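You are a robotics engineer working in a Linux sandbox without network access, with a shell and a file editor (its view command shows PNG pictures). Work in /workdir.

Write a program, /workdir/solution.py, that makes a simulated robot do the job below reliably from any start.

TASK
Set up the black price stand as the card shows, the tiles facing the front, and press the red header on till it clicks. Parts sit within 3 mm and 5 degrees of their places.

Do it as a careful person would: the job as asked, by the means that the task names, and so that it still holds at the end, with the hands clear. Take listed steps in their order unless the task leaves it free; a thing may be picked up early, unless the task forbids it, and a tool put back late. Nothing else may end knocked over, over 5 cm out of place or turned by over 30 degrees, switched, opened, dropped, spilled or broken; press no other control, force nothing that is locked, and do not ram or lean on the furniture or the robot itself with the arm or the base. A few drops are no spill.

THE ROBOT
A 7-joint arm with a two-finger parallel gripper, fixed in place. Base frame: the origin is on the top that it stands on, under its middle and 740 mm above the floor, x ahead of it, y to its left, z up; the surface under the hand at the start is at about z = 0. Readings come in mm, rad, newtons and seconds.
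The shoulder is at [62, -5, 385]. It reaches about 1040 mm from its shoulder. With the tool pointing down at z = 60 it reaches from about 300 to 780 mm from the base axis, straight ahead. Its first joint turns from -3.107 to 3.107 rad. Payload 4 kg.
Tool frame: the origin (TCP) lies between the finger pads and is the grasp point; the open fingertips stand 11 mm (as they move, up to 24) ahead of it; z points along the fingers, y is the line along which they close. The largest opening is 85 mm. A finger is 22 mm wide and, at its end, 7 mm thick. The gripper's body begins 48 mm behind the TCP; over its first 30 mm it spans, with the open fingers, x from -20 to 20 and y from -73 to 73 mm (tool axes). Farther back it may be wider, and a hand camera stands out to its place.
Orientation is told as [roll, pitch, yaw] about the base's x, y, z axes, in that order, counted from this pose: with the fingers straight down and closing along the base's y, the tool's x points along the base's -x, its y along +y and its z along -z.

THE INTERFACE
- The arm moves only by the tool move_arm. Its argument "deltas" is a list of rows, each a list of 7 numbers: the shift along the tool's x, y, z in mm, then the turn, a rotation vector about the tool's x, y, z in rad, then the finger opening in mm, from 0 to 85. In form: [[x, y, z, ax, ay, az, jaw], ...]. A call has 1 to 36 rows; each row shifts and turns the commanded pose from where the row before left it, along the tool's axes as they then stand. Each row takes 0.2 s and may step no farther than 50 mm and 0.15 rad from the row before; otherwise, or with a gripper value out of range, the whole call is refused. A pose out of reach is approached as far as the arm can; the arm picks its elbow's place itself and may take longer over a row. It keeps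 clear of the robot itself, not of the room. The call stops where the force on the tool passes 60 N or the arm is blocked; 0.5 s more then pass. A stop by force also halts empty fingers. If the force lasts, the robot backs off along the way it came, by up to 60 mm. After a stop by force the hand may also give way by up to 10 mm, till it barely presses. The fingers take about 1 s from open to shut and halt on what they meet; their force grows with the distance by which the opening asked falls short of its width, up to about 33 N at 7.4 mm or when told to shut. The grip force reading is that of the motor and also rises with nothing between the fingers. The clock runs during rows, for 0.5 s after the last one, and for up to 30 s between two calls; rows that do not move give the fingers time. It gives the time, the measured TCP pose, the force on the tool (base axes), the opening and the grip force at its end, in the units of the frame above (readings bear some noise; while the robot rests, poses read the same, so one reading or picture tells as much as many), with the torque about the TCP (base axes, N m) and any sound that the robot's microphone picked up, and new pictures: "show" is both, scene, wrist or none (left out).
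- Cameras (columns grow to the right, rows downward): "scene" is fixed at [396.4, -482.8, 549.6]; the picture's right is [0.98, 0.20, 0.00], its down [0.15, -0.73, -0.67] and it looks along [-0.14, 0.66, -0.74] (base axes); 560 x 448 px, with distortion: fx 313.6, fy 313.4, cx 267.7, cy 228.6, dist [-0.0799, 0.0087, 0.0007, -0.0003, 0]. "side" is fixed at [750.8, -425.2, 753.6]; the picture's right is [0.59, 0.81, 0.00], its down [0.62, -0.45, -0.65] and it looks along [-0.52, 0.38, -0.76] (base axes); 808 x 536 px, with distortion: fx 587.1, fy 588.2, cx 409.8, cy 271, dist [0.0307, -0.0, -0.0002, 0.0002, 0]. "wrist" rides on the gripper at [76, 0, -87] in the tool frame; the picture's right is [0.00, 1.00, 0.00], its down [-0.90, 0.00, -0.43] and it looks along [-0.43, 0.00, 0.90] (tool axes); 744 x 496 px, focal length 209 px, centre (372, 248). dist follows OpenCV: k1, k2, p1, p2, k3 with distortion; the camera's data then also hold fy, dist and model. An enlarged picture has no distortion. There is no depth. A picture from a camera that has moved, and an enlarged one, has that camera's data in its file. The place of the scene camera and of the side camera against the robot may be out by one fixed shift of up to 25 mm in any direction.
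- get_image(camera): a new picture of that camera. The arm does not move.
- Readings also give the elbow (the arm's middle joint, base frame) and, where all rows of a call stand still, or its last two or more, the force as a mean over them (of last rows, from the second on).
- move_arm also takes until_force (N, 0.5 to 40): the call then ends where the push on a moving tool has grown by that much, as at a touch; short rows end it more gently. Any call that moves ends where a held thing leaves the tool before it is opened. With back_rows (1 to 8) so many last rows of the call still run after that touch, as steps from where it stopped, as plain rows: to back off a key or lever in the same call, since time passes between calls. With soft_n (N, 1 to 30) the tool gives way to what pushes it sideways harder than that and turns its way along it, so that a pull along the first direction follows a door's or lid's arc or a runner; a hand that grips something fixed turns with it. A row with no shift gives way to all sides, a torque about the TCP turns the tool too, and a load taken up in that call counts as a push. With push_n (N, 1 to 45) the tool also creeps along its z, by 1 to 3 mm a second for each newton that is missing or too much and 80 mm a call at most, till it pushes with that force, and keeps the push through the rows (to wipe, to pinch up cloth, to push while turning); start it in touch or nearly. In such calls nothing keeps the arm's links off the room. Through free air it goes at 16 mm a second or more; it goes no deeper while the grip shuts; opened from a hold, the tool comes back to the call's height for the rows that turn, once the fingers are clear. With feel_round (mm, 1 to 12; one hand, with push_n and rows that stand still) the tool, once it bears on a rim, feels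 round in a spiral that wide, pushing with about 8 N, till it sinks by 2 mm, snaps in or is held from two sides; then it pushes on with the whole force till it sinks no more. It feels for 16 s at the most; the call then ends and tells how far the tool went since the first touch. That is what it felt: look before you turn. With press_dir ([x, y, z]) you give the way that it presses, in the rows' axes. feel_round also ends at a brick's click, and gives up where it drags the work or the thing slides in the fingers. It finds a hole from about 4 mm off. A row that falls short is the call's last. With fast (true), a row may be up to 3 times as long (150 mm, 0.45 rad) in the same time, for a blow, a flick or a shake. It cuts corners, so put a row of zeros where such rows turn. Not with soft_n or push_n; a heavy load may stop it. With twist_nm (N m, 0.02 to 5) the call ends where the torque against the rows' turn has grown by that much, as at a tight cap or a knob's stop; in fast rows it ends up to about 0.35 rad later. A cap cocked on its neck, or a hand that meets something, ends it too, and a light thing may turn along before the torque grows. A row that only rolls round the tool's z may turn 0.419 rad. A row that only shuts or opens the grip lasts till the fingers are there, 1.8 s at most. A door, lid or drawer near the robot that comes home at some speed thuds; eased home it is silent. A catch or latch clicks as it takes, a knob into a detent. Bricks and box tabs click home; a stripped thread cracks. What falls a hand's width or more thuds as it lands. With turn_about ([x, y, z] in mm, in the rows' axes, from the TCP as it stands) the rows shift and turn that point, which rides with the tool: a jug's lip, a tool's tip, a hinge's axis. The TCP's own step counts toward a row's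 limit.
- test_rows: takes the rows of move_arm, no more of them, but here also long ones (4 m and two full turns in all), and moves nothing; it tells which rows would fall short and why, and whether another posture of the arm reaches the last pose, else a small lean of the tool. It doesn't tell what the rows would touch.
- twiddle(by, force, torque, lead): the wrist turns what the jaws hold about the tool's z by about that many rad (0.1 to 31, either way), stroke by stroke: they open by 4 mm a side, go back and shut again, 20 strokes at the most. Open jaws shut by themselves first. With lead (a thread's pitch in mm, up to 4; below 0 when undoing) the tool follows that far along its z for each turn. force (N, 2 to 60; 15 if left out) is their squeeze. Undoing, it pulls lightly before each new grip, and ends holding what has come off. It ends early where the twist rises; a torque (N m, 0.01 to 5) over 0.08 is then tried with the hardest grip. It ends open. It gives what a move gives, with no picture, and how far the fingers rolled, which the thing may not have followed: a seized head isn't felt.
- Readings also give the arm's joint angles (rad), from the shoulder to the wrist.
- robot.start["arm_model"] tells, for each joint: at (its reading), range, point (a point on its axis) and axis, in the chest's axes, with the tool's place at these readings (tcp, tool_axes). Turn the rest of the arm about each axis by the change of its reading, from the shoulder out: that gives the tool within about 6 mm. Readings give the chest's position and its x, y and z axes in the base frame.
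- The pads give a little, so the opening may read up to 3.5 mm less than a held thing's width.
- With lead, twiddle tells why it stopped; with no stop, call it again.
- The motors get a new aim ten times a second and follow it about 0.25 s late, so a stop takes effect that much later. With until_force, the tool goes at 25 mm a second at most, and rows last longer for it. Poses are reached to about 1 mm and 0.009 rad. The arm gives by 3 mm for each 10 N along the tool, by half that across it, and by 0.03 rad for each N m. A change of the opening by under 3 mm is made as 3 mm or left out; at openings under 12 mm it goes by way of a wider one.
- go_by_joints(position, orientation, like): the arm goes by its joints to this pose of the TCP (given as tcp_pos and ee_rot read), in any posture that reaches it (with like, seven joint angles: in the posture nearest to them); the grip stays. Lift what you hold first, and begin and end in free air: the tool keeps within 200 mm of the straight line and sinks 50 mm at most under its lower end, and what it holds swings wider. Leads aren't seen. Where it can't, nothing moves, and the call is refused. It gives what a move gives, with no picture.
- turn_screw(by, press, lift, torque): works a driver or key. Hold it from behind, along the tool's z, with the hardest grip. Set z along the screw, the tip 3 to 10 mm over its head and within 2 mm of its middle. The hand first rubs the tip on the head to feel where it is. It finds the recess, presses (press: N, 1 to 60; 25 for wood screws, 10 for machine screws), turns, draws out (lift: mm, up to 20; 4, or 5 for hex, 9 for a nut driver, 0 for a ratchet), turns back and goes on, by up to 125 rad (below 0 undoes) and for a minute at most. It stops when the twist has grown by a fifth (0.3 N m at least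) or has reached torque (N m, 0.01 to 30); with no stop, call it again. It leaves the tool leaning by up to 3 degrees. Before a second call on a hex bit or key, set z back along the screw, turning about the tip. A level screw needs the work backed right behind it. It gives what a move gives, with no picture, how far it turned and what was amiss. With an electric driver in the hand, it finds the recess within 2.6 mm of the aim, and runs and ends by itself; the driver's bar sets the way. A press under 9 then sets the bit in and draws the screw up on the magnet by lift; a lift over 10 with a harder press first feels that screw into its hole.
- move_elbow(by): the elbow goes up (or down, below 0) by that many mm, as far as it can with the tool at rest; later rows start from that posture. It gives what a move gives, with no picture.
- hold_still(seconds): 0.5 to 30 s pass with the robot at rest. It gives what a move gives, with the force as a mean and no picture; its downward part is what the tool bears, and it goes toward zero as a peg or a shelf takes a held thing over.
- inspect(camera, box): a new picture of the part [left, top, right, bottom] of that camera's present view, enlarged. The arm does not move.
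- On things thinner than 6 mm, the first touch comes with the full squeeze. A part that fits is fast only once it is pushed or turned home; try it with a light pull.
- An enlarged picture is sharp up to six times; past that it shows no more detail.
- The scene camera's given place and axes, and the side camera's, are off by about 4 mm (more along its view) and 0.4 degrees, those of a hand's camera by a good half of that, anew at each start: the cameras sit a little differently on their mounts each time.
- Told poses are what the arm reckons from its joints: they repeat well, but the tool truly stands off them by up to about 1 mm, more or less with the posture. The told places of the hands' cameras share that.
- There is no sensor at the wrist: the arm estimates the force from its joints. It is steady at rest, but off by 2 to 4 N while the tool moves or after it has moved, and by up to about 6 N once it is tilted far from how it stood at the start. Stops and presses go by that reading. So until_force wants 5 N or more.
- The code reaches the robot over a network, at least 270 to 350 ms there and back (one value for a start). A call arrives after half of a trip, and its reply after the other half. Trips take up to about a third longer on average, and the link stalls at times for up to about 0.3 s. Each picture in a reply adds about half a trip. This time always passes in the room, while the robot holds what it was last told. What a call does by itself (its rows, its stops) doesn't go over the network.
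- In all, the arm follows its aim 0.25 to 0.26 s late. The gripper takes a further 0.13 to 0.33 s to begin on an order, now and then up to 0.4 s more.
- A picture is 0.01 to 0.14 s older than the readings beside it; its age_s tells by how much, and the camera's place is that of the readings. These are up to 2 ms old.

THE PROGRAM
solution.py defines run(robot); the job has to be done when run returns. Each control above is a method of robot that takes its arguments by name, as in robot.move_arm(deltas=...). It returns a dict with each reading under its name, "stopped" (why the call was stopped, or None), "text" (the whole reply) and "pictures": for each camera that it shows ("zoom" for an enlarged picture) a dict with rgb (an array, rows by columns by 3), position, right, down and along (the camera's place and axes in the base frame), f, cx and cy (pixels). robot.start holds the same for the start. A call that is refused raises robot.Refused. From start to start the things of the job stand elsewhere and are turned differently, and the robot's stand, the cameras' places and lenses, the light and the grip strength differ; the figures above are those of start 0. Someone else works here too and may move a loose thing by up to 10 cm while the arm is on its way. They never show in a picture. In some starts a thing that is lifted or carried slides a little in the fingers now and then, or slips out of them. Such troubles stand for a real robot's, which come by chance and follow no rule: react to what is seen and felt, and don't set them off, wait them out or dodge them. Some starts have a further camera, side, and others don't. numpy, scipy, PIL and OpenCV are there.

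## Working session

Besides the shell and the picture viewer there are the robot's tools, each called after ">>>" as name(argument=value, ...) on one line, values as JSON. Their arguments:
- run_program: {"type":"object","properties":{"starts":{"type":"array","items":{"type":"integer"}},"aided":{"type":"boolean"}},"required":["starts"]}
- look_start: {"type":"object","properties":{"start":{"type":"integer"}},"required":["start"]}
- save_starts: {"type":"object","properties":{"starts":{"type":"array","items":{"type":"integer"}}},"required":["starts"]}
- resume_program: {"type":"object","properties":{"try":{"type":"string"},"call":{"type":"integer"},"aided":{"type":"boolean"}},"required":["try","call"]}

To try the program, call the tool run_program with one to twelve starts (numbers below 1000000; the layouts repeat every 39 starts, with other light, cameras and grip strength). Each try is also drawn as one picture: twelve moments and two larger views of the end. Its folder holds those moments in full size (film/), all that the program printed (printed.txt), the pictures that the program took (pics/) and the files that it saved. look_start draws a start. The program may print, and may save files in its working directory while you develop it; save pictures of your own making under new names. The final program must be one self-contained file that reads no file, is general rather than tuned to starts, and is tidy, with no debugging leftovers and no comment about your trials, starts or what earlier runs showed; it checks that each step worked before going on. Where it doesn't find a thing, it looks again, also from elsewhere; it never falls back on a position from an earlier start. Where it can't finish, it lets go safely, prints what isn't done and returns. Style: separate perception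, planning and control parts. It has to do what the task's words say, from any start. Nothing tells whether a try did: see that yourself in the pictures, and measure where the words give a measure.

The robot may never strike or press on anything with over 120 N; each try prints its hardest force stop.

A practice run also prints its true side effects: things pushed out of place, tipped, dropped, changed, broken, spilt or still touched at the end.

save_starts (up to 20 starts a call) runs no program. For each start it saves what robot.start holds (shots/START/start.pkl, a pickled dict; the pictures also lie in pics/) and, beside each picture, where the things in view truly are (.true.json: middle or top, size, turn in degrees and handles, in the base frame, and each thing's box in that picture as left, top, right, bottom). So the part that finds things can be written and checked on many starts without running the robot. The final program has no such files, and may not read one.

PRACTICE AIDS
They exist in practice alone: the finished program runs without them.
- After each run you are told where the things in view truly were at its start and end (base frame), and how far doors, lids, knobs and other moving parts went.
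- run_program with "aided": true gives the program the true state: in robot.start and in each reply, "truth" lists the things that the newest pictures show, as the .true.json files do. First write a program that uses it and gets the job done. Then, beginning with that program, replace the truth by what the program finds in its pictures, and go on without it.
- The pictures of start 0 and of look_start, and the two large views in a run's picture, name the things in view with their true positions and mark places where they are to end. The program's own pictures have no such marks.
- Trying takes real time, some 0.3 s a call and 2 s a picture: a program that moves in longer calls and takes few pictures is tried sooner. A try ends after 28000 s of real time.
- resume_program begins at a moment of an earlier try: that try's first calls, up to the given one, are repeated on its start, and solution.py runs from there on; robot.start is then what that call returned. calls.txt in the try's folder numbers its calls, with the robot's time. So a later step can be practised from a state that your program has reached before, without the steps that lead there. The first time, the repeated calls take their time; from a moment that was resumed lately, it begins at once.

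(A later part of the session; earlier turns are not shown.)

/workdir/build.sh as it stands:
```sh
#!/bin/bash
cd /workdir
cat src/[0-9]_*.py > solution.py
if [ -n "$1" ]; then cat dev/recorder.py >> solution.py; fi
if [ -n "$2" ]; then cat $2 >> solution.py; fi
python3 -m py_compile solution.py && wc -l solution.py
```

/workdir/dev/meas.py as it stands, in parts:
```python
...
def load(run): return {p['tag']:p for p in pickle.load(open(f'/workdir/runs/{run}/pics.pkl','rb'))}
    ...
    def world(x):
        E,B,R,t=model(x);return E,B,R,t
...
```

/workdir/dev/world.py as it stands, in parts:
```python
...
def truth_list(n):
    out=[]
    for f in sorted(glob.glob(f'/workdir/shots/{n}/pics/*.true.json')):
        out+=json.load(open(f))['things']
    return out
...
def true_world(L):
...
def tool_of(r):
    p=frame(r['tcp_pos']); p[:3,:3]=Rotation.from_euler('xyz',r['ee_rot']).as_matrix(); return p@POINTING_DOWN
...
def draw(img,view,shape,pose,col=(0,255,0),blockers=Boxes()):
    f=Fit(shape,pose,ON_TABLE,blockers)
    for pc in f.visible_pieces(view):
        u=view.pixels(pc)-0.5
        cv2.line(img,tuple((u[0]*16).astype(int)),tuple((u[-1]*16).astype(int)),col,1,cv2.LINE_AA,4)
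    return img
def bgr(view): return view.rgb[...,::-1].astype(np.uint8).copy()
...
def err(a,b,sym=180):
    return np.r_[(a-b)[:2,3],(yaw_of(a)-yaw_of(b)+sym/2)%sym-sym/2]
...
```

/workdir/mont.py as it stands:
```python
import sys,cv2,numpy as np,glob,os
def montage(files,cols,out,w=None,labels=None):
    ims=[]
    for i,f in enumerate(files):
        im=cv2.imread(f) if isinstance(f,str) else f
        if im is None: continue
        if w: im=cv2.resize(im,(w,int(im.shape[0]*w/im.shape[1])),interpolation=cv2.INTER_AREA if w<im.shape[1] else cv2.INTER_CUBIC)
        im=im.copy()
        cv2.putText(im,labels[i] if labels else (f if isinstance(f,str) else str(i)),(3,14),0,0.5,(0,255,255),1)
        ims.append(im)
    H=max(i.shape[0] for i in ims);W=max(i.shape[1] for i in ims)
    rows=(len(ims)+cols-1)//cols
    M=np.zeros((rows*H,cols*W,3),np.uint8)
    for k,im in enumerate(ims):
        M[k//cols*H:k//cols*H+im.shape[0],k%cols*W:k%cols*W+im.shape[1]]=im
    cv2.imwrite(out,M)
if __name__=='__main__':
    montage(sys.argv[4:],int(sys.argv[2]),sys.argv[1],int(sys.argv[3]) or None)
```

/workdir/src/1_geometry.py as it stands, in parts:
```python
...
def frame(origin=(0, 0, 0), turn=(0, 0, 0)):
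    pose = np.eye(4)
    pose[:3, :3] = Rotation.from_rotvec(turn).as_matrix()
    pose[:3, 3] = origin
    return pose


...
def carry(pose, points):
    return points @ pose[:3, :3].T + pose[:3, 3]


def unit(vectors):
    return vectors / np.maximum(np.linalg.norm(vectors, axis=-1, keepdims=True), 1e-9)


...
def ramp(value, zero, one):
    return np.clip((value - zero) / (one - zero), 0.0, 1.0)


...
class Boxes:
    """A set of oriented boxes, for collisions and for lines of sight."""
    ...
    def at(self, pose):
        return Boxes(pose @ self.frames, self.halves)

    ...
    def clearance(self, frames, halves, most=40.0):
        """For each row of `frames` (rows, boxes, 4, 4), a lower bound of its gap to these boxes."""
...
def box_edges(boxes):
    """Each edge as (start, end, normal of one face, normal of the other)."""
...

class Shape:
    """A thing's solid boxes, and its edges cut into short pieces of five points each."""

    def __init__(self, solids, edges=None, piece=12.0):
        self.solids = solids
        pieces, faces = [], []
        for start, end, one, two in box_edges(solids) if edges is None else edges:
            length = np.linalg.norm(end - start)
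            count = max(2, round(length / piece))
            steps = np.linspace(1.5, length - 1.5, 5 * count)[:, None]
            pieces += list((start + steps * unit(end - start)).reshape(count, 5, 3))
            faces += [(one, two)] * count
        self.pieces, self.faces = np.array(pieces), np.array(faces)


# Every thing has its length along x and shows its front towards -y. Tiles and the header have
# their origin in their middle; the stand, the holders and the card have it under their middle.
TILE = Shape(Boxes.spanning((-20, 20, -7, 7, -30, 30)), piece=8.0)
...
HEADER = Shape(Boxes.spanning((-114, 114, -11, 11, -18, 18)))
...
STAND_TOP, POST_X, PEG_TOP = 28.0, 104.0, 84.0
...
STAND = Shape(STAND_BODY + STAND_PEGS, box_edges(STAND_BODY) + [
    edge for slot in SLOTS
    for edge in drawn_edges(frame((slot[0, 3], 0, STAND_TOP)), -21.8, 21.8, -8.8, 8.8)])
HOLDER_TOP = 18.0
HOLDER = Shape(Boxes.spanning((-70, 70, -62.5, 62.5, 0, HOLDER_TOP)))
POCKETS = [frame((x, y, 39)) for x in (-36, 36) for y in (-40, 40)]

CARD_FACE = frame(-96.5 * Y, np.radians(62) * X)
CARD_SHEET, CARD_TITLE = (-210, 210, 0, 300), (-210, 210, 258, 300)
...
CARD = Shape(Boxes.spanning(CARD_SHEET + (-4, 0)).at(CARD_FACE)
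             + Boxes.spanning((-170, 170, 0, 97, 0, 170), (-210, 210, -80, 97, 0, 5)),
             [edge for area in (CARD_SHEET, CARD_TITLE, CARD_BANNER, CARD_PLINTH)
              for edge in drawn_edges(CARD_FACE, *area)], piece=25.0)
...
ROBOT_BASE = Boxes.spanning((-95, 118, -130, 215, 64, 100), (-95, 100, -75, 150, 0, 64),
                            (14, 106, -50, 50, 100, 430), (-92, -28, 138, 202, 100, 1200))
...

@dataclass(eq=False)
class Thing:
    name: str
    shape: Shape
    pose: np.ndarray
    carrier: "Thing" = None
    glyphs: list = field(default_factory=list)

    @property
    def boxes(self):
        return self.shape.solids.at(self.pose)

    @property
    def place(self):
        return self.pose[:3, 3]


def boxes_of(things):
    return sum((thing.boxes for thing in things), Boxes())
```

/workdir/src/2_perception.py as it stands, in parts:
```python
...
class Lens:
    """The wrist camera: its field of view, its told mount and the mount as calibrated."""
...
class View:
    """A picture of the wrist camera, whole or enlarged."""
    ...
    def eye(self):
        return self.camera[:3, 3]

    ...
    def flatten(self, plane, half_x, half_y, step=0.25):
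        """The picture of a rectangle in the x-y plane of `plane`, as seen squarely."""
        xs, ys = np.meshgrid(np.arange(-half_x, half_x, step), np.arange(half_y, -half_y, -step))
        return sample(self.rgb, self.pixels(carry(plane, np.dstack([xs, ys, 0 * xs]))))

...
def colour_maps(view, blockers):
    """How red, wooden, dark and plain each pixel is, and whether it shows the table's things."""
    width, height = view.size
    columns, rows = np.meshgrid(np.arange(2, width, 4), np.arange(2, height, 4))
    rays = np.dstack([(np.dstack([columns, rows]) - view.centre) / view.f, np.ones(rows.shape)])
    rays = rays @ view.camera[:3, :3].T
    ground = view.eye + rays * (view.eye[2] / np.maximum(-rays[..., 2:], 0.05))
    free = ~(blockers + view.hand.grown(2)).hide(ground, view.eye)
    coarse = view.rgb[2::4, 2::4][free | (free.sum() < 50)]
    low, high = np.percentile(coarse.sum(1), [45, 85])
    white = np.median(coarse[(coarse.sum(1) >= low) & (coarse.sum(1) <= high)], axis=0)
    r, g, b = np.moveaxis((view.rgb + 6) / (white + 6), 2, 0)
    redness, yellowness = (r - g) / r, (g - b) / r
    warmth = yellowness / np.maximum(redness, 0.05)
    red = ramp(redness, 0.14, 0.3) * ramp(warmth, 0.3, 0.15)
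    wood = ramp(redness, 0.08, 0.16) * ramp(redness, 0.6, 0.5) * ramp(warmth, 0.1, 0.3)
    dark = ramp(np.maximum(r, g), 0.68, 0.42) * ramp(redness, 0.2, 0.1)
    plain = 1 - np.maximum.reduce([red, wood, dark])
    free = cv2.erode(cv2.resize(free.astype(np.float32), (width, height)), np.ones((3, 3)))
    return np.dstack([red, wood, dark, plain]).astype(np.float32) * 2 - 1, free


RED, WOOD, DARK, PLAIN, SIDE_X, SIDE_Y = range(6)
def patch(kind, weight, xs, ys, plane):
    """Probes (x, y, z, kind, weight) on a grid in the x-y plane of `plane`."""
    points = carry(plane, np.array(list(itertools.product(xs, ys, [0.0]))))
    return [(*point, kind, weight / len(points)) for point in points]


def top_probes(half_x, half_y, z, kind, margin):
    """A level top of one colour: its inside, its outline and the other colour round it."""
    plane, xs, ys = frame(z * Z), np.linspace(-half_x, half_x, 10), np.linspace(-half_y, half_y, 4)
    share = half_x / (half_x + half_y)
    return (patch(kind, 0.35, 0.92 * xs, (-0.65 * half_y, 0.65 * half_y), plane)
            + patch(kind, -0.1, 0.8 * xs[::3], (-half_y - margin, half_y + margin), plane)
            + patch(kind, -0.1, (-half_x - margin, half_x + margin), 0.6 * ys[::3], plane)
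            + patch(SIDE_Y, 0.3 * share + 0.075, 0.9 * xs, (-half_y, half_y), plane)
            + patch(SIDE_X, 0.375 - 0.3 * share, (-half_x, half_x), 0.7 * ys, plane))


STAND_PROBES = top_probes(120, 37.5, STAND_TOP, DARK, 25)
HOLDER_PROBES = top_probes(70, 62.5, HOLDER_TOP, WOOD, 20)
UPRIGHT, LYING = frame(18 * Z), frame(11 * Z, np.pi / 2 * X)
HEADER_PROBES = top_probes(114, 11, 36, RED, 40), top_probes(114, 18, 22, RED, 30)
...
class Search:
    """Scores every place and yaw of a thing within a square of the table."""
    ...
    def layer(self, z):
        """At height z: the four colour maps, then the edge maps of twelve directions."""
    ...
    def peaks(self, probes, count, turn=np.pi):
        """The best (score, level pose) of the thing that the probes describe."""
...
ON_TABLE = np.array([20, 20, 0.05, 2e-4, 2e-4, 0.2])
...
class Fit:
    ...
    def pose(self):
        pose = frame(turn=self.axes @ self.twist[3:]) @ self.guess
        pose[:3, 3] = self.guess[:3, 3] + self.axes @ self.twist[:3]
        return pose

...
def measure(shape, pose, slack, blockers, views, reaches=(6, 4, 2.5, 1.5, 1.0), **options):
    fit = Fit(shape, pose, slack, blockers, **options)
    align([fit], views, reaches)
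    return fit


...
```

>>> run_program(starts=[24,25,26,27,28,30,31,32,33,34,35,37], aided=true)

```text
start 24: the program ran to its end; ended at 71 s after 25 calls; force stops 0; side effects: none; picture: runs/012_start24/film.png
truly, at the start (base frame, mm): price stand middle [291.0, 450.0, 42.0], turned -96.0 degrees; currency tile middle [381.0, 645.0, 39.0], turned -101.0 degrees; number two tile middle [317.0, 732.0, 39.0], turned -101.0 degrees; number six tile middle [259.0, 245.0, 39.0], turned -108.0 degrees; number two tile middle [314.0, 152.0, 39.0], turned -108.0 degrees; sale header middle [382.0, 438.0, 18.0], turned -96.0 degrees
truly, at the end (base frame, mm): price stand middle [291.0, 450.0, 42.0], turned -96.0 degrees; currency tile middle [381.0, 645.0, 39.0], turned -101.0 degrees; number two tile middle [317.0, 732.0, 39.0], turned -101.0 degrees; number six tile middle [259.0, 245.0, 39.0], turned -108.0 degrees; number two tile middle [314.0, 152.0, 39.0], turned -108.0 degrees; sale header middle [382.0, 438.0, 18.0], turned -96.0 degrees; number nine tile middle [336.0, 221.0, 39.0], turned -108.0 degrees; number four tile middle [238.0, 176.0, 39.0], turned -108.0 degrees; tile holder middle [287.0, 198.0, 9.0], turned -108.0 degrees; price change card middle [559.0, 439.0, 133.0], turned -88.0 degrees
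card 0.95 0.6 [559. 439.] -88.0

start 25: the program ran to its end; ended at 71 s after 27 calls; force stops 0; side effects: none; picture: runs/012_start25/film.png
truly, at the start (base frame, mm): price stand middle [356.0, -247.0, 42.0], turned -172.0 degrees; currency tile middle [578.0, -212.0, 39.0], turned 170.0 degrees; number two tile middle [662.0, -146.0, 39.0], turned 170.0 degrees; number six tile middle [77.0, -234.0, 39.0], turned -169.0 degrees; number two tile middle [22.0, -326.0, 39.0], turned -169.0 degrees; sale header middle [350.0, -330.0, 18.0], turned 180.0 degrees; number nine tile middle [591.0, -134.0, 39.0], turned 170.0 degrees; number three tile middle [649.0, -224.0, 39.0], turned 170.0 degrees; tile holder middle [620.0, -179.0, 9.0], turned 170.0 degrees; price change card middle [451.0, -476.0, 133.0], turned 177.0 degrees
truly, at the end (base frame, mm): price stand middle [356.0, -247.0, 42.0], turned -172.0 degrees; currency tile middle [578.0, -212.0, 39.0], turned 170.0 degrees; number two tile middle [662.0, -146.0, 39.0], turned 170.0 degrees; number six tile middle [77.0, -234.0, 39.0], turned -169.0 degrees; number two tile middle [22.0, -326.0, 39.0], turned -169.0 degrees; sale header middle [350.0, -330.0, 18.0], turned 180.0 degrees; number nine tile middle [93.0, -312.0, 39.0], turned -169.0 degrees; number four tile middle [7.0, -248.0, 39.0], turned -169.0 degrees; tile holder middle [50.0, -280.0, 9.0], turned -169.0 degrees
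card 0.94 0.46 [ 450. -483.] 177.0

start 26: the program ran to its end; ended at 98 s after 26 calls; force stops 0; side effects: none; picture: runs/012_start26/film.png
truly, at the start (base frame, mm): price stand middle [317.0, 39.0, 42.0], turned -162.0 degrees; currency tile middle [456.0, 203.0, 39.0], turned -150.0 degrees; number two tile middle [478.0, 308.0, 39.0], turned -150.0 degrees; number six tile middle [192.0, -130.0, 39.0], turned -134.0 degrees; number two tile middle [199.0, -238.0, 39.0], turned -134.0 degrees; sale header middle [410.0, -56.0, 18.0], turned -135.0 degrees; price change card middle [599.0, -68.0, 133.0], turned -130.0 degrees; number three tile middle [518.0, 239.0, 39.0], turned -150.0 degrees; tile holder middle [467.0, 256.0, 9.0], turned -150.0 degrees; number nine tile middle [416.0, 272.0, 39.0], turned -150.0 degrees; number nine tile middle [249.0, -186.0, 39.0], turned -134.0 degrees
truly, at the end (base frame, mm): price stand middle [317.0, 39.0, 42.0], turned -162.0 degrees; currency tile middle [456.0, 203.0, 39.0], turned -150.0 degrees; number six tile middle [192.0, -130.0, 39.0], turned -134.0 degrees; number two tile middle [199.0, -238.0, 39.0], turned -134.0 degrees; sale header middle [410.0, -56.0, 18.0], turned -135.0 degrees; number nine tile middle [249.0, -186.0, 39.0], turned -134.0 degrees; tile holder middle [195.0, -184.0, 9.0], turned -134.0 degrees; number four tile middle [141.0, -182.0, 39.0], turned -134.0 degrees
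card 0.89 0.5 [596. -70.] -129.0
B -1 go_by_joints was refused: it found no way there; nothing moved

start 27: the program ran to its end; ended at 95 s after 25 calls; force stops 0; side effects: none; picture: runs/012_start27/film.png
truly, at the start (base frame, mm): price stand middle [326.0, 38.0, 42.0], turned -135.0 degrees; currency tile middle [516.0, 235.0, 39.0], turned -132.0 degrees; number two tile middle [504.0, 342.0, 39.0], turned -132.0 degrees; number six tile middle [147.0, -111.0, 39.0], turned -127.0 degrees; number two tile middle [168.0, -217.0, 39.0], turned -127.0 degrees; sale header middle [399.0, -10.0, 18.0], turned -139.0 degrees; price change card middle [452.0, -159.0, 133.0], turned -133.0 degrees; number nine tile middle [211.0, -159.0, 39.0], turned -127.0 degrees
truly, at the end (base frame, mm): price stand middle [326.0, 38.0, 42.0], turned -135.0 degrees; currency tile middle [516.0, 235.0, 39.0], turned -132.0 degrees; number two tile middle [504.0, 342.0, 39.0], turned -132.0 degrees; number six tile middle [147.0, -111.0, 39.0], turned -127.0 degrees; number two tile middle [168.0, -217.0, 39.0], turned -127.0 degrees; sale header middle [399.0, -10.0, 18.0], turned -139.0 degrees; price change card middle [452.0, -159.0, 133.0], turned -133.0 degrees; number nine tile middle [211.0, -159.0, 39.0], turned -127.0 degrees; tile holder middle [158.0, -164.0, 9.0], turned -127.0 degrees; number four tile middle [104.0, -169.0, 39.0], turned -127.0 degrees
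card 0.95 0.56 [ 455. -163.] -133.0

start 28: the program ran to its end; ended at 67 s after 25 calls; force stops 0; side effects: none; picture: runs/012_start28/film.png
truly, at the start (base frame, mm): price stand middle [494.0, 313.0, 42.0], turned 178.0 degrees; currency tile middle [754.0, 156.0, 39.0], turned -153.0 degrees; number two tile middle [782.0, 260.0, 39.0], turned -153.0 degrees; number six tile middle [282.0, 358.0, 39.0], turned -177.0 degrees; number two tile middle [214.0, 275.0, 39.0], turned -177.0 degrees; sale header middle [424.0, 173.0, 18.0], turned 168.0 degrees; price change card middle [443.0, 0.0, 133.0], turned 180.0 degrees; number nine tile middle [718.0, 228.0, 39.0], turned -153.0 degrees; tile holder middle [768.0, 208.0, 9.0], turned -153.0 degrees; number three tile middle [818.0, 189.0, 39.0], turned -153.0 degrees; number nine tile middle [286.0, 278.0, 39.0], turned -177.0 degrees; tile holder middle [248.0, 316.0, 9.0], turned -177.0 degrees
truly, at the end (base frame, mm): price stand middle [494.0, 313.0, 42.0], turned 178.0 degrees; currency tile middle [754.0, 156.0, 39.0], turned -153.0 degrees; number two tile middle [782.0, 260.0, 39.0], turned -153.0 degrees; number six tile middle [282.0, 358.0, 39.0], turned -177.0 degrees; number two tile middle [214.0, 275.0, 39.0], turned -177.0 degrees; sale header middle [424.0, 173.0, 18.0], turned 168.0 degrees; number nine tile middle [286.0, 278.0, 39.0], turned -177.0 degrees; tile holder middle [248.0, 316.0, 9.0], turned -177.0 degrees; number four tile middle [210.0, 355.0, 39.0], turned -177.0 degrees; price change card middle [443.0, 0.0, 133.0], turned 180.0 degrees; number nine tile middle [718.0, 228.0, 39.0], turned -153.0 degrees
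card 0.96 0.3 [444.  -5.] 180.0

start 30: the program ran to its end; ended at 70 s after 25 calls; force stops 0; side effects: none; picture: runs/012_start30/film.png
truly, at the start (base frame, mm): price stand middle [460.0, 55.0, 42.0], turned 39.0 degrees; currency tile middle [334.0, -95.0, 39.0], turned 16.0 degrees; number two tile middle [287.0, -192.0, 39.0], turned 16.0 degrees; number six tile middle [692.0, 178.0, 39.0], turned 19.0 degrees; number two tile middle [735.0, 278.0, 39.0], turned 19.0 degrees; sale header middle [319.0, 81.0, 11.0], turned -125.0 degrees; number nine tile middle [357.0, -172.0, 39.0], turned 16.0 degrees; tile holder middle [311.0, -144.0, 9.0], turned 16.0 degrees; number three tile middle [265.0, -115.0, 39.0], turned 16.0 degrees; number four tile middle [761.0, 202.0, 39.0], turned 19.0 degrees; number nine tile middle [666.0, 254.0, 39.0], turned 19.0 degrees; tile holder middle [713.0, 228.0, 9.0], turned 19.0 degrees
truly, at the end (base frame, mm): price stand middle [460.0, 55.0, 42.0], turned 39.0 degrees; currency tile middle [334.0, -95.0, 39.0], turned 16.0 degrees; number two tile middle [287.0, -192.0, 39.0], turned 16.0 degrees; number six tile middle [692.0, 178.0, 39.0], turned 19.0 degrees; number two tile middle [735.0, 278.0, 39.0], turned 19.0 degrees; sale header middle [319.0, 81.0, 11.0], turned -125.0 degrees; number nine tile middle [666.0, 254.0, 39.0], turned 19.0 degrees; tile holder middle [713.0, 228.0, 9.0], turned 19.0 degrees; number four tile middle [761.0, 202.0, 39.0], turned 19.0 degrees; price change card middle [301.0, 298.0, 133.0], turned 45.0 degrees
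card 0.93 0.62 [300. 301.] 45.0

start 31: the program ran to its end; ended at 75 s after 25 calls; force stops 0; side effects: none; picture: runs/012_start31/film.png
truly, at the start (base frame, mm): price stand middle [335.0, 413.0, 42.0], turned 81.0 degrees; currency tile middle [323.0, 170.0, 39.0], turned 91.0 degrees; number two tile middle [404.0, 100.0, 39.0], turned 91.0 degrees; number six tile middle [339.0, 647.0, 39.0], turned 60.0 degrees; number two tile middle [306.0, 750.0, 39.0], turned 60.0 degrees; sale header middle [195.0, 391.0, 11.0], turned -105.0 degrees; number nine tile middle [403.0, 172.0, 39.0], turned 91.0 degrees; number three tile middle [324.0, 99.0, 39.0], turned 91.0 degrees; tile holder middle [364.0, 135.0, 9.0], turned 91.0 degrees
truly, at the end (base frame, mm): price stand middle [335.0, 413.0, 42.0], turned 81.0 degrees; currency tile middle [323.0, 170.0, 39.0], turned 91.0 degrees; number two tile middle [404.0, 100.0, 39.0], turned 91.0 degrees; number six tile middle [339.0, 647.0, 39.0], turned 60.0 degrees; number two tile middle [306.0, 750.0, 39.0], turned 60.0 degrees; sale header middle [195.0, 391.0, 11.0], turned -105.0 degrees; number nine tile middle [270.0, 688.0, 39.0], turned 60.0 degrees; price change card middle [8.0, 484.0, 133.0], turned 92.0 degrees; tile holder middle [322.0, 698.0, 9.0], turned 60.0 degrees; number four tile middle [375.0, 709.0, 39.0], turned 60.0 degrees
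card 0.92 0.62 [  8. 480.] 93.0

start 32: the program ran to its end; ended at 67 s after 25 calls; force stops 0; side effects: none; picture: runs/012_start32/film.png
truly, at the start (base frame, mm): price stand middle [275.0, 490.0, 42.0], turned -88.0 degrees; currency tile middle [187.0, 680.0, 39.0], turned -128.0 degrees; number two tile middle [168.0, 786.0, 39.0], turned -128.0 degrees; number six tile middle [235.0, 206.0, 39.0], turned -63.0 degrees; number two tile middle [338.0, 178.0, 39.0], turned -63.0 degrees; sale header middle [377.0, 540.0, 18.0], turned -88.0 degrees; number nine tile middle [123.0, 729.0, 39.0], turned -128.0 degrees; tile holder middle [177.0, 733.0, 9.0], turned -128.0 degrees
truly, at the end (base frame, mm): price stand middle [275.0, 490.0, 42.0], turned -88.0 degrees; currency tile middle [187.0, 680.0, 39.0], turned -128.0 degrees; number two tile middle [168.0, 786.0, 39.0], turned -128.0 degrees; number six tile middle [235.0, 206.0, 39.0], turned -63.0 degrees; number two tile middle [338.0, 178.0, 39.0], turned -63.0 degrees; sale header middle [377.0, 540.0, 18.0], turned -88.0 degrees; number nine tile middle [306.0, 242.0, 39.0], turned -63.0 degrees; tile holder middle [287.0, 192.0, 9.0], turned -63.0 degrees; number four tile middle [267.0, 142.0, 39.0], turned -63.0 degrees; price change card middle [543.0, 539.0, 133.0], turned -89.0 degrees
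card 0.94 0.57 [549. 537.] -89.0

start 33: the program ran to its end; ended at 82 s after 25 calls; force stops 0; side effects: none; picture: runs/012_start33/film.png
truly, at the start (base frame, mm): price stand middle [446.0, 169.0, 42.0], turned -133.0 degrees; currency tile middle [598.0, 332.0, 39.0], turned -151.0 degrees; number two tile middle [623.0, 437.0, 39.0], turned -151.0 degrees; number six tile middle [301.0, -77.0, 39.0], turned -174.0 degrees; number two tile middle [238.0, -164.0, 39.0], turned -174.0 degrees; sale header middle [482.0, 18.0, 11.0], turned 58.0 degrees; number nine tile middle [559.0, 403.0, 39.0], turned -151.0 degrees
truly, at the end (base frame, mm): price stand middle [446.0, 169.0, 42.0], turned -133.0 degrees; currency tile middle [598.0, 332.0, 39.0], turned -151.0 degrees; number two tile middle [623.0, 437.0, 39.0], turned -151.0 degrees; number six tile middle [301.0, -77.0, 39.0], turned -174.0 degrees; number two tile middle [238.0, -164.0, 39.0], turned -174.0 degrees; sale header middle [482.0, 18.0, 11.0], turned 58.0 degrees; number nine tile middle [310.0, -156.0, 39.0], turned -174.0 degrees; tile holder middle [270.0, -121.0, 9.0], turned -174.0 degrees; number four tile middle [229.0, -85.0, 39.0], turned -174.0 degrees
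card 0.94 0.41 [672. -56.] -132.0

start 34: the program ran to its end; ended at 66 s after 25 calls; force stops 0; side effects: none; picture: runs/012_start34/film.png
truly, at the start (base frame, mm): price stand middle [515.0, -103.0, 42.0], turned 170.0 degrees; currency tile middle [773.0, -172.0, 39.0], turned -171.0 degrees; number two tile middle [832.0, -82.0, 39.0], turned -171.0 degrees; number six tile middle [324.0, -37.0, 39.0], turned -171.0 degrees; number two tile middle [265.0, -127.0, 39.0], turned -171.0 degrees; sale header middle [556.0, -209.0, 11.0], turned 8.0 degrees; price change card middle [502.0, -375.0, 133.0], turned -179.0 degrees; number nine tile middle [337.0, -116.0, 39.0], turned -171.0 degrees; tile holder middle [295.0, -82.0, 9.0], turned -171.0 degrees
truly, at the end (base frame, mm): price stand middle [515.0, -103.0, 42.0], turned 170.0 degrees; currency tile middle [773.0, -172.0, 39.0], turned -171.0 degrees; number two tile middle [832.0, -82.0, 39.0], turned -171.0 degrees; number six tile middle [324.0, -37.0, 39.0], turned -171.0 degrees; number two tile middle [265.0, -127.0, 39.0], turned -171.0 degrees; sale header middle [556.0, -209.0, 11.0], turned 8.0 degrees; number nine tile middle [337.0, -116.0, 39.0], turned -171.0 degrees; price change card middle [502.0, -375.0, 133.0], turned -179.0 degrees; tile holder middle [295.0, -82.0, 9.0], turned -171.0 degrees; number four tile middle [253.0, -48.0, 39.0], turned -171.0 degrees
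card 0.95 0.51 [ 501. -378.] -178.0

start 35: the program ran to its end; ended at 68 s after 25 calls; force stops 0; side effects: none; picture: runs/012_start35/film.png
truly, at the start (base frame, mm): price stand middle [490.0, 308.0, 42.0], turned -151.0 degrees; currency tile middle [763.0, 185.0, 39.0], turned 177.0 degrees; number two tile middle [840.0, 261.0, 39.0], turned 177.0 degrees; number six tile middle [261.0, 403.0, 39.0], turned -180.0 degrees; number two tile middle [189.0, 322.0, 39.0], turned -180.0 degrees; sale header middle [527.0, 168.0, 18.0], turned -171.0 degrees; number nine tile middle [261.0, 323.0, 39.0], turned -180.0 degrees; tile holder middle [225.0, 362.0, 9.0], turned -180.0 degrees; number four tile middle [189.0, 402.0, 39.0], turned -180.0 degrees; price change card middle [531.0, 9.0, 133.0], turned 180.0 degrees; number nine tile middle [768.0, 265.0, 39.0], turned 177.0 degrees
truly, at the end (base frame, mm): price stand middle [490.0, 308.0, 42.0], turned -151.0 degrees; currency tile middle [763.0, 185.0, 39.0], turned 177.0 degrees; number two tile middle [840.0, 261.0, 39.0], turned 177.0 degrees; number six tile middle [261.0, 403.0, 39.0], turned -180.0 degrees; number two tile middle [189.0, 322.0, 39.0], turned -180.0 degrees; sale header middle [527.0, 168.0, 18.0], turned -171.0 degrees; number nine tile middle [261.0, 323.0, 39.0], turned -180.0 degrees; tile holder middle [225.0, 362.0, 9.0], turned -180.0 degrees; number four tile middle [189.0, 402.0, 39.0], turned -180.0 degrees; price change card middle [531.0, 9.0, 133.0], turned 180.0 degrees
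card 0.93 0.49 [527.   6.] 180.0

start 37: the program ran to its end; ended at 73 s after 26 calls; force stops 0; side effects: none; picture: runs/012_start37/film.png
truly, at the start (base frame, mm): price stand middle [445.0, -153.0, 42.0], turned -12.0 degrees; currency tile middle [632.0, -248.0, 39.0], turned 172.0 degrees; number two tile middle [715.0, -179.0, 39.0], turned 172.0 degrees; number six tile middle [181.0, -204.0, 39.0], turned 150.0 degrees; number two tile middle [78.0, -238.0, 39.0], turned 150.0 degrees; sale header middle [440.0, -296.0, 18.0], turned -175.0 degrees; number nine tile middle [644.0, -169.0, 39.0], turned 172.0 degrees; tile holder middle [673.0, -214.0, 9.0], turned 172.0 degrees; number three tile middle [703.0, -258.0, 39.0], turned 172.0 degrees; price change card middle [302.0, -435.0, 133.0], turned 179.0 degrees
truly, at the end (base frame, mm): price stand middle [445.0, -153.0, 42.0], turned -12.0 degrees; currency tile middle [632.0, -248.0, 39.0], turned 172.0 degrees; number two tile middle [715.0, -179.0, 39.0], turned 172.0 degrees; number six tile middle [181.0, -204.0, 39.0], turned 150.0 degrees; number two tile middle [78.0, -238.0, 39.0], turned 150.0 degrees; sale header middle [440.0, -296.0, 18.0], turned -175.0 degrees; number nine tile middle [141.0, -274.0, 39.0], turned 150.0 degrees; number four tile middle [118.0, -168.0, 39.0], turned 150.0 degrees; tile holder middle [130.0, -221.0, 9.0], turned 150.0 degrees; price change card middle [302.0, -435.0, 133.0], turned 179.0 degrees
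card 0.95 0.39 [ 303. -441.] 178.0
```

```bash
cd /workdir
cat >> dev/world.py <<'EOF'
def recs(ns=None):
    out=[]
    for f in sorted(glob.glob('/workdir/runs/01[012]_start*/rec.pkl'),key=lambda f:int(f.split('start')[1].split('/')[0])):
        n=int(f.split('start')[1].split('/')[0])
        if ns and n not in ns: continue
        r=pickle.load(open(f,'rb')); st=r['start']
        lens=Lens(st['pictures']['wrist'],tool_of(st))
        V={}
        for p in r['pics']: V.setdefault(p['tag'],[]).append(View(p,lens,p['opening']))
        W=true_world(r['truth']+truth_list(n))
        if 'card' not in W: W['card']=Thing('card',CARD,r['card']@frame(-4.5*Y))
        yield n,lens,V,W,st
def args(): return [int(a) for a in sys.argv[1:] if a.isdigit()]
EOF
sed -i 's/CARD_FACE = frame(-96.5 \* Y/CARD_FACE = frame(-92 * Y/' src/1_geometry.py; ./build.sh; cd dev; cat > t5.py <<'EOF'
from world import *
from mont import montage
ims=[]
for n,lens,V,W,st in recs(args()):
    S=Search(V['over'],W['stand'].place,100,3,ROBOT_BASE+W['card'].boxes)
    L=S.layer(28)
    col=np.dstack([L[DARK],L[WOOD],L[RED]])*127+127
    e=L[4:].max(0)*127+60
    ims+=[np.clip(col,0,255).astype(np.uint8)[::-1],np.clip(np.dstack([e]*3),0,255).astype(np.uint8)[::-1]]
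    for v in V['over']:
        ims.append(v.flatten(frame(W['stand'].place+28*Z),340,340,3)[...,::-1].astype(np.uint8))
montage(ims,5,'../tmp/a.png',260)
EOF
python3 t5.py 0 19 7 22
```

```text
1028 solution.py
```

View /workdir/tmp/a.png

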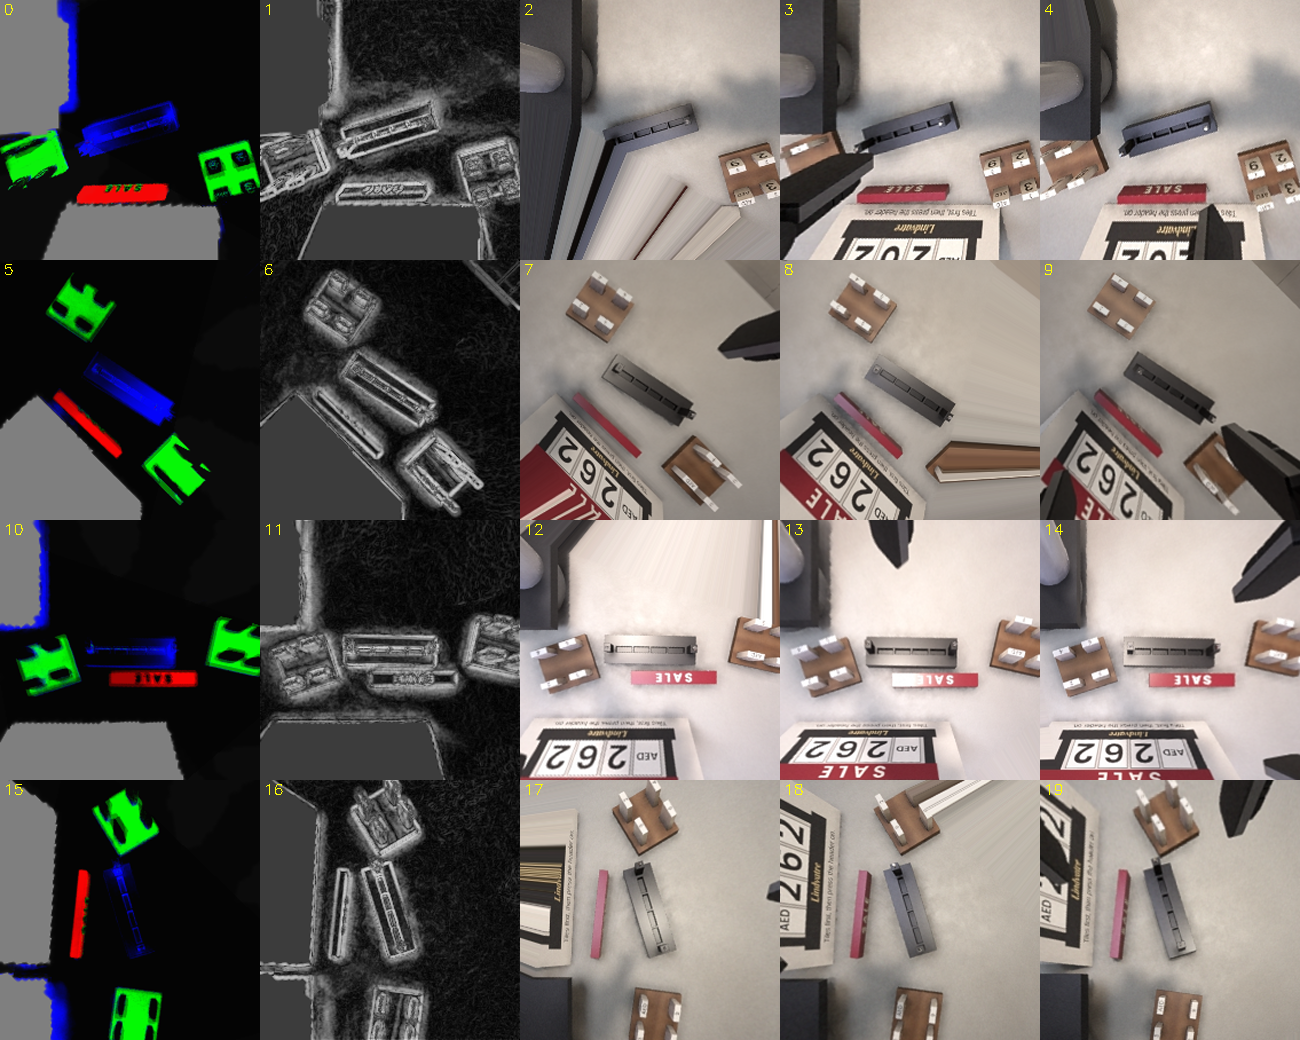

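```bash
cd /workdir && python3 - <<'EOF'
p='/workdir/src/1_geometry.py'
s=open(p).read()
old=s[s.index("class Shape:"):s.index("# Every thing has its length")]
new='''@dataclass(eq=False)
class Shape:
    """A thing's solid boxes, and its edges as short pieces of five points with two face normals."""
    solids: Boxes
    pieces: np.ndarray
    faces: np.ndarray

    @classmethod
    def of(cls, solids, edges=None, piece=12.0):
        pieces, faces = [], []
        for start, end, one, two in box_edges(solids) if edges is None else edges:
            length = np.linalg.norm(end - start)
            count = max(2, round(length / piece))
            steps = np.linspace(1.5, length - 1.5, 5 * count)[:, None]
            pieces += list((start + steps * unit(end - start)).reshape(count, 5, 3))
            faces += [(one, two)] * count
        return cls(solids, np.array(pieces), np.array(faces))

    def with_parts(self, parts):
        """This shape and others, given as (shape, pose), as one."""
        parts = [(self, np.eye(4)), *parts]
        return Shape(sum((shape.solids.at(pose) for shape, pose in parts), Boxes()),
                     np.concatenate([carry(pose, shape.pieces) for shape, pose in parts]),
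                     np.concatenate([shape.faces @ pose[:3, :3].T for shape, pose in parts]))


'''
s=s.replace(old,new)
for k in ("TILE","HEADER","STAND","HOLDER","CARD"):
    s=s.replace(f"\n{k} = Shape(",f"\n{k} = Shape.of(")
s=s.replace('''POCKETS = [frame((x, y, 39)) for x in (-36, 36) for y in (-40, 40)]
''','''POCKETS = [frame((x, y, 39)) for x in (-36, 36) for y in (-40, 40)]
FULL_HOLDER = HOLDER.with_parts((TILE, pocket) for pocket in POCKETS)
''')
open(p,'w').write(s)
p='/workdir/src/2_perception.py'
s=open(p).read()
s=s.replace("dark = ramp(np.maximum(r, g), 0.68, 0.42)","dark = ramp(np.maximum(r, g), 0.85, 0.5)")
s=s.replace("STAND_PROBES = top_probes(120, 37.5, STAND_TOP, DARK, 25)","""STAND_PROBES = (top_probes(120, 37.5, STAND_TOP, DARK, 25)
                + patch(DARK, 0.15, (-POST_X, -69, -23, 23, 69, POST_X), [0], frame(STAND_TOP * Z))
                + patch(SIDE_Y, 0.15, (-69, -23, 23, 69), (-8, 8), frame(STAND_TOP * Z)))""")
open(p,'w').write(s)
EOF
./build.sh; cd dev; cat > t6.py <<'EOF'
from world import *
for n,lens,V,W,st in recs(args()):
    views=V['over']; t=time.time()
    known=ROBOT_BASE+W['card'].boxes
    S=Search(views,views[0].tool[:3,3],600,6,known)
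    out=f'{n:2d}'
    for name,shape,hyps,truths in (('stand',STAND,[(STAND_PROBES,np.eye(4))],['stand']),('holder',FULL_HOLDER,[(HOLDER_PROBES,np.eye(4))],['A','B']),('header',HEADER,list(zip(HEADER_PROBES,(UPRIGHT,LYING))),['header'])):
        C=[]
        for probes,rest in hyps:
            for sc,p in S.peaks(probes,6):
                b=shape.solids.at(p@rest)
                if known.clearance(b.frames[None],b.halves)[0]<-15: continue
                f=measure(shape,p@rest,ON_TABLE,known,views,(14,9,5,3))
                e=min((err(f.pose,W[k].pose) for k in truths),key=lambda e:np.linalg.norm(e))
                if name=='header' and abs(f.pose[2,3]-W['header'].place[2])>3: e=e+100
                C.append((sc,f.match,f.seen,e))
        C.sort(key=lambda c:-(c[0]+c[1]))
        good=[c for c in C if np.linalg.norm(c[3])<25]; bad=[c for c in C if np.linalg.norm(c[3])>=25]
        out+=f' | {name}'+''.join(' %.2f+%.2f e%.0f'%(c[0],c[1],np.linalg.norm(c[3])) for c in good[:len(truths)])+(' X%.2f+%.2f'%bad[0][:2] if bad else '')
    print(out,'%.0fs'%(time.time()-t),flush=True)
EOF
python3 t6.py
```

```text
1042 solution.py
 0 | stand 0.75+0.75 e0 X0.49+0.59 | holder 0.76+0.69 e12 0.59+0.55 e17 X0.45+0.59 | header 0.75+0.88 e2 X0.47+0.76 3s
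 1 | stand 0.66+0.94 e1 X0.39+0.61 | holder 0.53+0.73 e14 0.54+0.72 e15 X0.51+0.53 | header 0.80+0.94 e0 X0.44+1.00 3s
 2 | stand 0.72+0.62 e2 X0.49+0.51 | holder 0.71+0.55 e10 0.60+0.58 e14 X0.58+0.47 | header 0.73+0.52 e3 X0.23+1.00 2s
 3 | stand 0.65+0.77 e0 X0.41+0.59 | holder 0.62+0.64 e14 0.71+0.53 e13 X0.50+0.52 | header 0.75+0.90 e1 X0.40+1.00 2s
 4 | stand 1.04+0.63 e2 X0.69+0.51 | holder 0.64+0.67 e15 0.77+0.49 e13 X0.48+0.45 | header 0.85+0.61 e3 X0.50+0.96 2s
 5 | stand 0.46+0.68 e3 X0.52+0.54 | holder 0.77+0.50 e13 0.52+0.49 e10 X0.55+0.52 | header 0.54+0.79 e3 X0.34+0.46 2s
 6 | stand 0.89+0.85 e2 X0.49+0.62 | holder 0.76+0.55 e11 0.73+0.41 e11 X0.53+0.57 | header 0.79+0.95 e3 X0.72+0.52 2s
 7 | stand 0.94+0.61 e3 X0.62+0.48 | holder 0.55+0.69 e16 0.56+0.57 e18 X0.46+0.42 | header 0.70+0.65 e2 X0.26+1.00 2s
 8 | stand 0.68+0.86 e3 X0.37+0.67 | holder 0.71+0.57 e16 0.58+0.63 e15 X0.51+0.54 | header 0.60+0.81 e1 X0.41+1.00 2s
 9 | stand 0.74+0.63 e3 X0.49+0.54 | holder 0.72+0.57 e16 0.65+0.53 e15 X0.56+0.44 | header 0.63+0.58 e1 X0.48+1.00 2s
10 | stand 0.57+0.54 e5 X0.28+0.50 | holder 0.73+0.53 e14 0.57+0.64 e2 X0.54+0.50 | header 0.73+0.62 e3 X0.64+0.63 2s
11 | stand 0.61+0.85 e3 X0.47+0.73 | holder 0.66+0.72 e15 0.73+0.62 e18 X0.47+0.49 | header 0.76+0.94 e1 X0.57+0.81 2s
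12 | stand 0.88+0.62 e1 X0.68+0.44 | holder 0.74+0.60 e13 0.47+0.63 e13 X0.49+0.57 | header 0.55+0.71 e2 X0.46+1.00 3s
13 | stand 0.71+0.54 e4 X0.47+0.39 | holder 0.64+0.50 e8 0.51+0.49 e12 X0.52+0.46 | header 0.60+0.67 e2 X0.32+1.00 3s
14 | stand 1.03+0.89 e1 X0.70+0.62 | holder 0.77+0.58 e14 0.48+0.69 e13 X0.50+0.52 | header 0.87+0.92 e1 X0.38+1.00 3s
15 | stand 0.54+0.93 e1 X0.32+0.67 | holder 0.81+0.57 e18 0.64+0.62 e15 X0.52+0.50 | header 0.62+0.96 e1 X0.33+0.83 3s
16 | stand 0.67+0.93 e1 X0.33+0.40 | holder 0.74+0.89 e2 0.75+0.56 e11 X0.62+0.51 | header 0.86+0.94 e2 X0.64+0.68 2s
17 | stand 0.71+0.49 e3 X0.31+0.42 | holder 0.61+0.48 e16 0.50+0.45 e7 X0.51+0.53 | header 0.55+0.72 e2 X0.25+0.96 2s
18 | stand 0.32+0.76 e2 X0.30+0.48 | holder 0.71+0.73 e4 0.60+0.55 e16 X0.52+0.58 | header 0.70+0.81 e2 X0.29+1.00 2s
19 | stand 0.53+0.70 e3 X0.43+0.43 | holder 0.74+0.48 e14 0.57+0.54 e16 X0.45+0.56 | header 0.69+0.74 e4 X0.43+1.00 2s
20 | stand 1.08+0.64 e2 X0.64+0.48 | holder 0.70+0.61 e16 0.73+0.48 e17 X0.46+0.56 | header 0.81+0.58 e1 X0.76+0.51 3s
21 | stand 0.44+0.62 e2 X0.34+0.40 | holder 0.66+0.52 e5 0.63+0.53 e15 X0.47+0.54 | header 0.60+0.67 e1 X0.30+1.00 3s
22 | stand 0.36+0.88 e1 | holder 0.74+0.53 e17 0.54+0.67 e15 X0.57+0.54 | header 0.76+0.98 e1 X0.44+0.78 3s
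23 | stand 0.38+0.70 e2 X0.24+0.51 | holder 0.73+0.57 e18 0.67+0.60 e13 X0.54+0.52 | header 0.76+0.69 e1 X0.31+1.00 3s
24 | stand 0.88+0.71 e5 X0.70+0.57 | holder 0.56+0.58 e18 0.55+0.53 e13 X0.48+0.58 | header 0.73+0.75 e4 X0.46+0.65 2s
25 | stand 0.56+0.71 e1 X0.39+0.59 | holder 0.74+0.57 e16 0.55+0.59 e13 X0.51+0.50 | header 0.69+0.68 e1 X0.48+1.00 2s
26 | stand 0.75+0.51 e4 X0.41+0.42 | holder 0.73+0.55 e10 0.57+0.57 e14 X0.54+0.44 | header 0.76+0.55 e5 X0.71+0.55 2s
27 | stand 0.30+0.72 e1 X0.28+0.94 | holder 0.71+0.60 e15 0.51+0.55 e17 X0.51+0.50 | header 0.69+0.89 e2 X0.41+1.00 2s
28 | stand 0.89+0.81 e2 X0.58+0.59 | holder 0.66+0.65 e13 0.70+0.61 e15 X0.53+0.55 | header 0.62+0.70 e1 X0.37+1.00 3s
30 | stand 0.34+0.69 e3 X0.25+0.53 | holder 0.76+0.49 e15 0.62+0.49 e13 X0.55+0.42 | header 0.61+0.68 e1 X0.21+1.00 2s
31 | stand 0.38+0.71 e5 | holder 0.73+0.47 e15 0.63+0.55 e14 X0.53+0.57 | header 0.55+0.65 e3 X0.21+0.62 2s
32 | stand 1.09+0.77 e2 X0.75+0.59 | holder 0.70+0.44 e13 0.36+0.69 e15 X0.57+0.45 | header 0.87+0.93 e2 X0.58+0.73 3s
33 | stand 0.42+0.46 e2 X0.29+0.38 | holder 0.67+0.54 e10 0.61+0.57 e8 X0.55+0.46 | header 0.40+0.72 e3 X0.22+1.00 2s
34 | stand 0.61+0.56 e1 X0.40+0.65 | holder 0.72+0.46 e11 0.41+0.59 e15 X0.47+0.47 | header 0.61+0.63 e2 X0.37+1.00 2s
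35 | stand 0.69+0.68 e1 X0.43+0.50 | holder 0.76+0.49 e19 0.64+0.53 e16 X0.43+0.58 | header 0.59+0.61 e3 X0.30+1.00 2s
37 | stand 0.77+0.69 e1 X0.61+0.64 | holder 0.70+0.57 e15 0.69+0.54 e14 X0.49+0.56 | header 0.80+0.58 e1 X0.42+0.95 3s
```

```bash
cd /workdir/dev; cat > t7.py <<'EOF'
from world import *
from mont import montage
ims=[]
for n,lens,V,W,st in recs(args()):
    for tag in ('A-1','A1','B1'):
        v=V[tag][0]; ims.append(draw(bgr(v),v,FULL_HOLDER,W[tag[0]].pose))
montage(ims,3,'../tmp/a.png',500)
EOF
python3 t7.py 1
```

```text
(no output)
```

View /workdir/tmp/a.png

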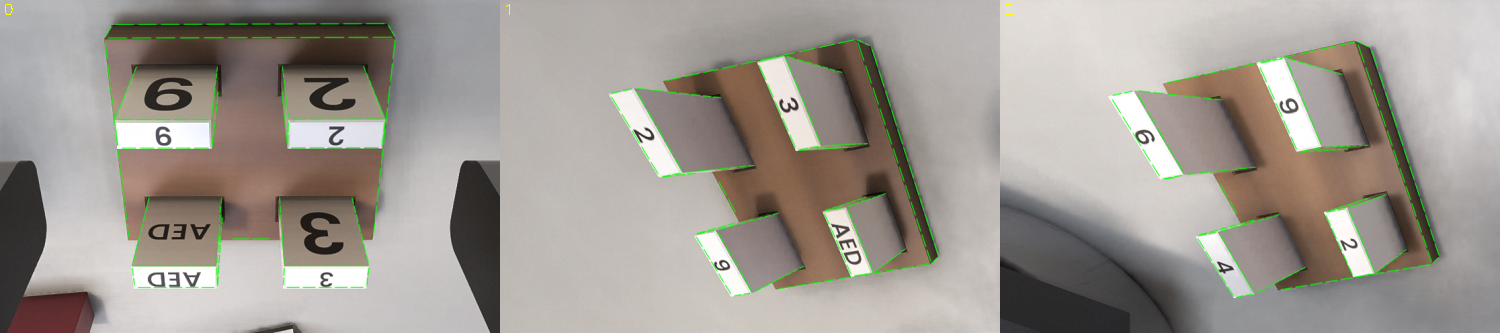

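```bash
cd /workdir && python3 - <<'EOF'
p='/workdir/src/2_perception.py'
s=open(p).read()
s=s.replace('''def top_probes(half_x, half_y, z, kind, margin):''','''def top_probes(half_x, half_y, z, kind, margin, rows=(-0.65, 0.65)):''')
s=s.replace("(-0.65 * half_y, 0.65 * half_y), plane)","half_y * np.array(rows), plane)")
s=s.replace("HOLDER_PROBES = top_probes(70, 62.5, HOLDER_TOP, WOOD, 20)","""HOLDER_PROBES = (top_probes(70, 62.5, HOLDER_TOP, WOOD, 20, rows=[0])
                 + patch(WOOD, 0.15, (-64, 0, 64), (-55, 55), frame(HOLDER_TOP * Z))
                 + patch(PLAIN, 0.2, (-50, -22, 22, 50), (-40, 40), frame(69 * Z))
                 + patch(SIDE_Y, 0.3, (-48, -24, 24, 48), (-47, -33, 33, 47), frame(69 * Z)))""")
open(p,'w').write(s)
EOF
./build.sh; cd dev; sed -i 's/C.sort(key=lambda c:-(c\[0\]+c\[1\]))/C.sort(key=lambda c:-(2*c[0]+c[1]))/' t6.py; python3 t6.py | cut -d'|' -f1,3
```

```text
1045 solution.py
 0 | holder 1.22+0.85 e2 1.13+0.85 e4 X0.70+0.59 
 1 | holder 1.23+0.95 e0 1.21+0.96 e1 X0.56+0.41 
 2 | holder 1.23+0.70 e3 1.17+0.56 e1 X0.57+0.51 
 3 | holder 1.20+0.83 e2 1.16+0.82 e1 X0.56+0.39 
 4 | holder 1.23+0.67 e1 1.21+0.62 e6 X0.66+0.47 
 5 | holder 1.01+0.79 e5 1.08+0.52 e4 X0.60+0.47 
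 6 | holder 1.28+0.83 e3 1.06+0.79 e1 X0.68+0.59 
 7 | holder 1.19+0.76 e6 1.10+0.70 e3 X0.51+0.42 
 8 | holder 1.21+0.73 e3 1.08+0.80 e1 X0.81+0.52 
 9 | holder 1.18+0.68 e2 1.16+0.59 e4 X0.53+0.48 
10 | holder 1.10+0.57 e5 1.10+0.53 e1 X0.56+0.47 
11 | holder 1.09+0.89 e1 1.08+0.88 e4 X0.56+0.61 
12 | holder 1.17+0.71 e4 1.13+0.66 e2 X0.59+0.48 
13 | holder 1.04+0.44 e3 0.88+0.57 e2 X0.63+0.49 
14 | holder 1.25+0.97 e1 1.24+0.88 e2 X0.72+0.47 
15 | holder 1.22+0.92 e1 1.16+0.91 e2 X0.65+0.47 
16 | holder 1.24+0.90 e2 1.21+0.93 e1 X0.64+0.58 
17 | holder 1.12+0.53 e4 1.02+0.63 e5 X0.57+0.40 
18 | holder 1.19+0.68 e2 1.14+0.71 e3 X0.56+0.47 
19 | holder 1.21+0.34 e1 1.08+0.60 e4 X0.59+0.43 
20 | holder 1.17+0.73 e3 1.07+0.61 e3 X0.64+0.47 
21 | holder 1.18+0.62 e6 1.19+0.53 e3 X0.61+0.50 
22 | holder 1.26+0.96 e1 1.21+0.89 e2 X0.54+0.61 
23 | holder 1.25+0.71 e2 1.25+0.61 e3 X0.60+0.47 
24 | holder 1.15+0.85 e5 1.13+0.75 e1 X0.69+0.39 
25 | holder 1.25+0.79 e3 1.22+0.68 e2 X0.54+0.58 
26 | holder 1.16+0.78 e9 1.07+0.65 e3 X0.63+0.51 
27 | holder 1.24+0.78 e2 1.03+0.73 e2 X0.57+0.48 
28 | holder 1.18+0.77 e3 1.13+0.72 e2 X0.54+0.50 
30 | holder 1.24+0.71 e1 1.23+0.73 e3 X0.60+0.49 
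31 | holder 1.27+0.64 e5 1.14+0.61 e7 X0.64+0.53 
32 | holder 1.04+0.75 e2 0.93+0.70 e3 X0.49+0.49 
33 | holder 1.11+0.64 e6 1.07+0.67 e5 X0.54+0.47 
34 | holder 1.18+0.66 e5 0.97+0.64 e2 X0.59+0.42 
35 | holder 1.13+0.62 e6 1.01+0.64 e6 X0.64+0.46 
37 | holder 1.18+0.69 e1 1.14+0.62 e1 X0.60+0.51 
```

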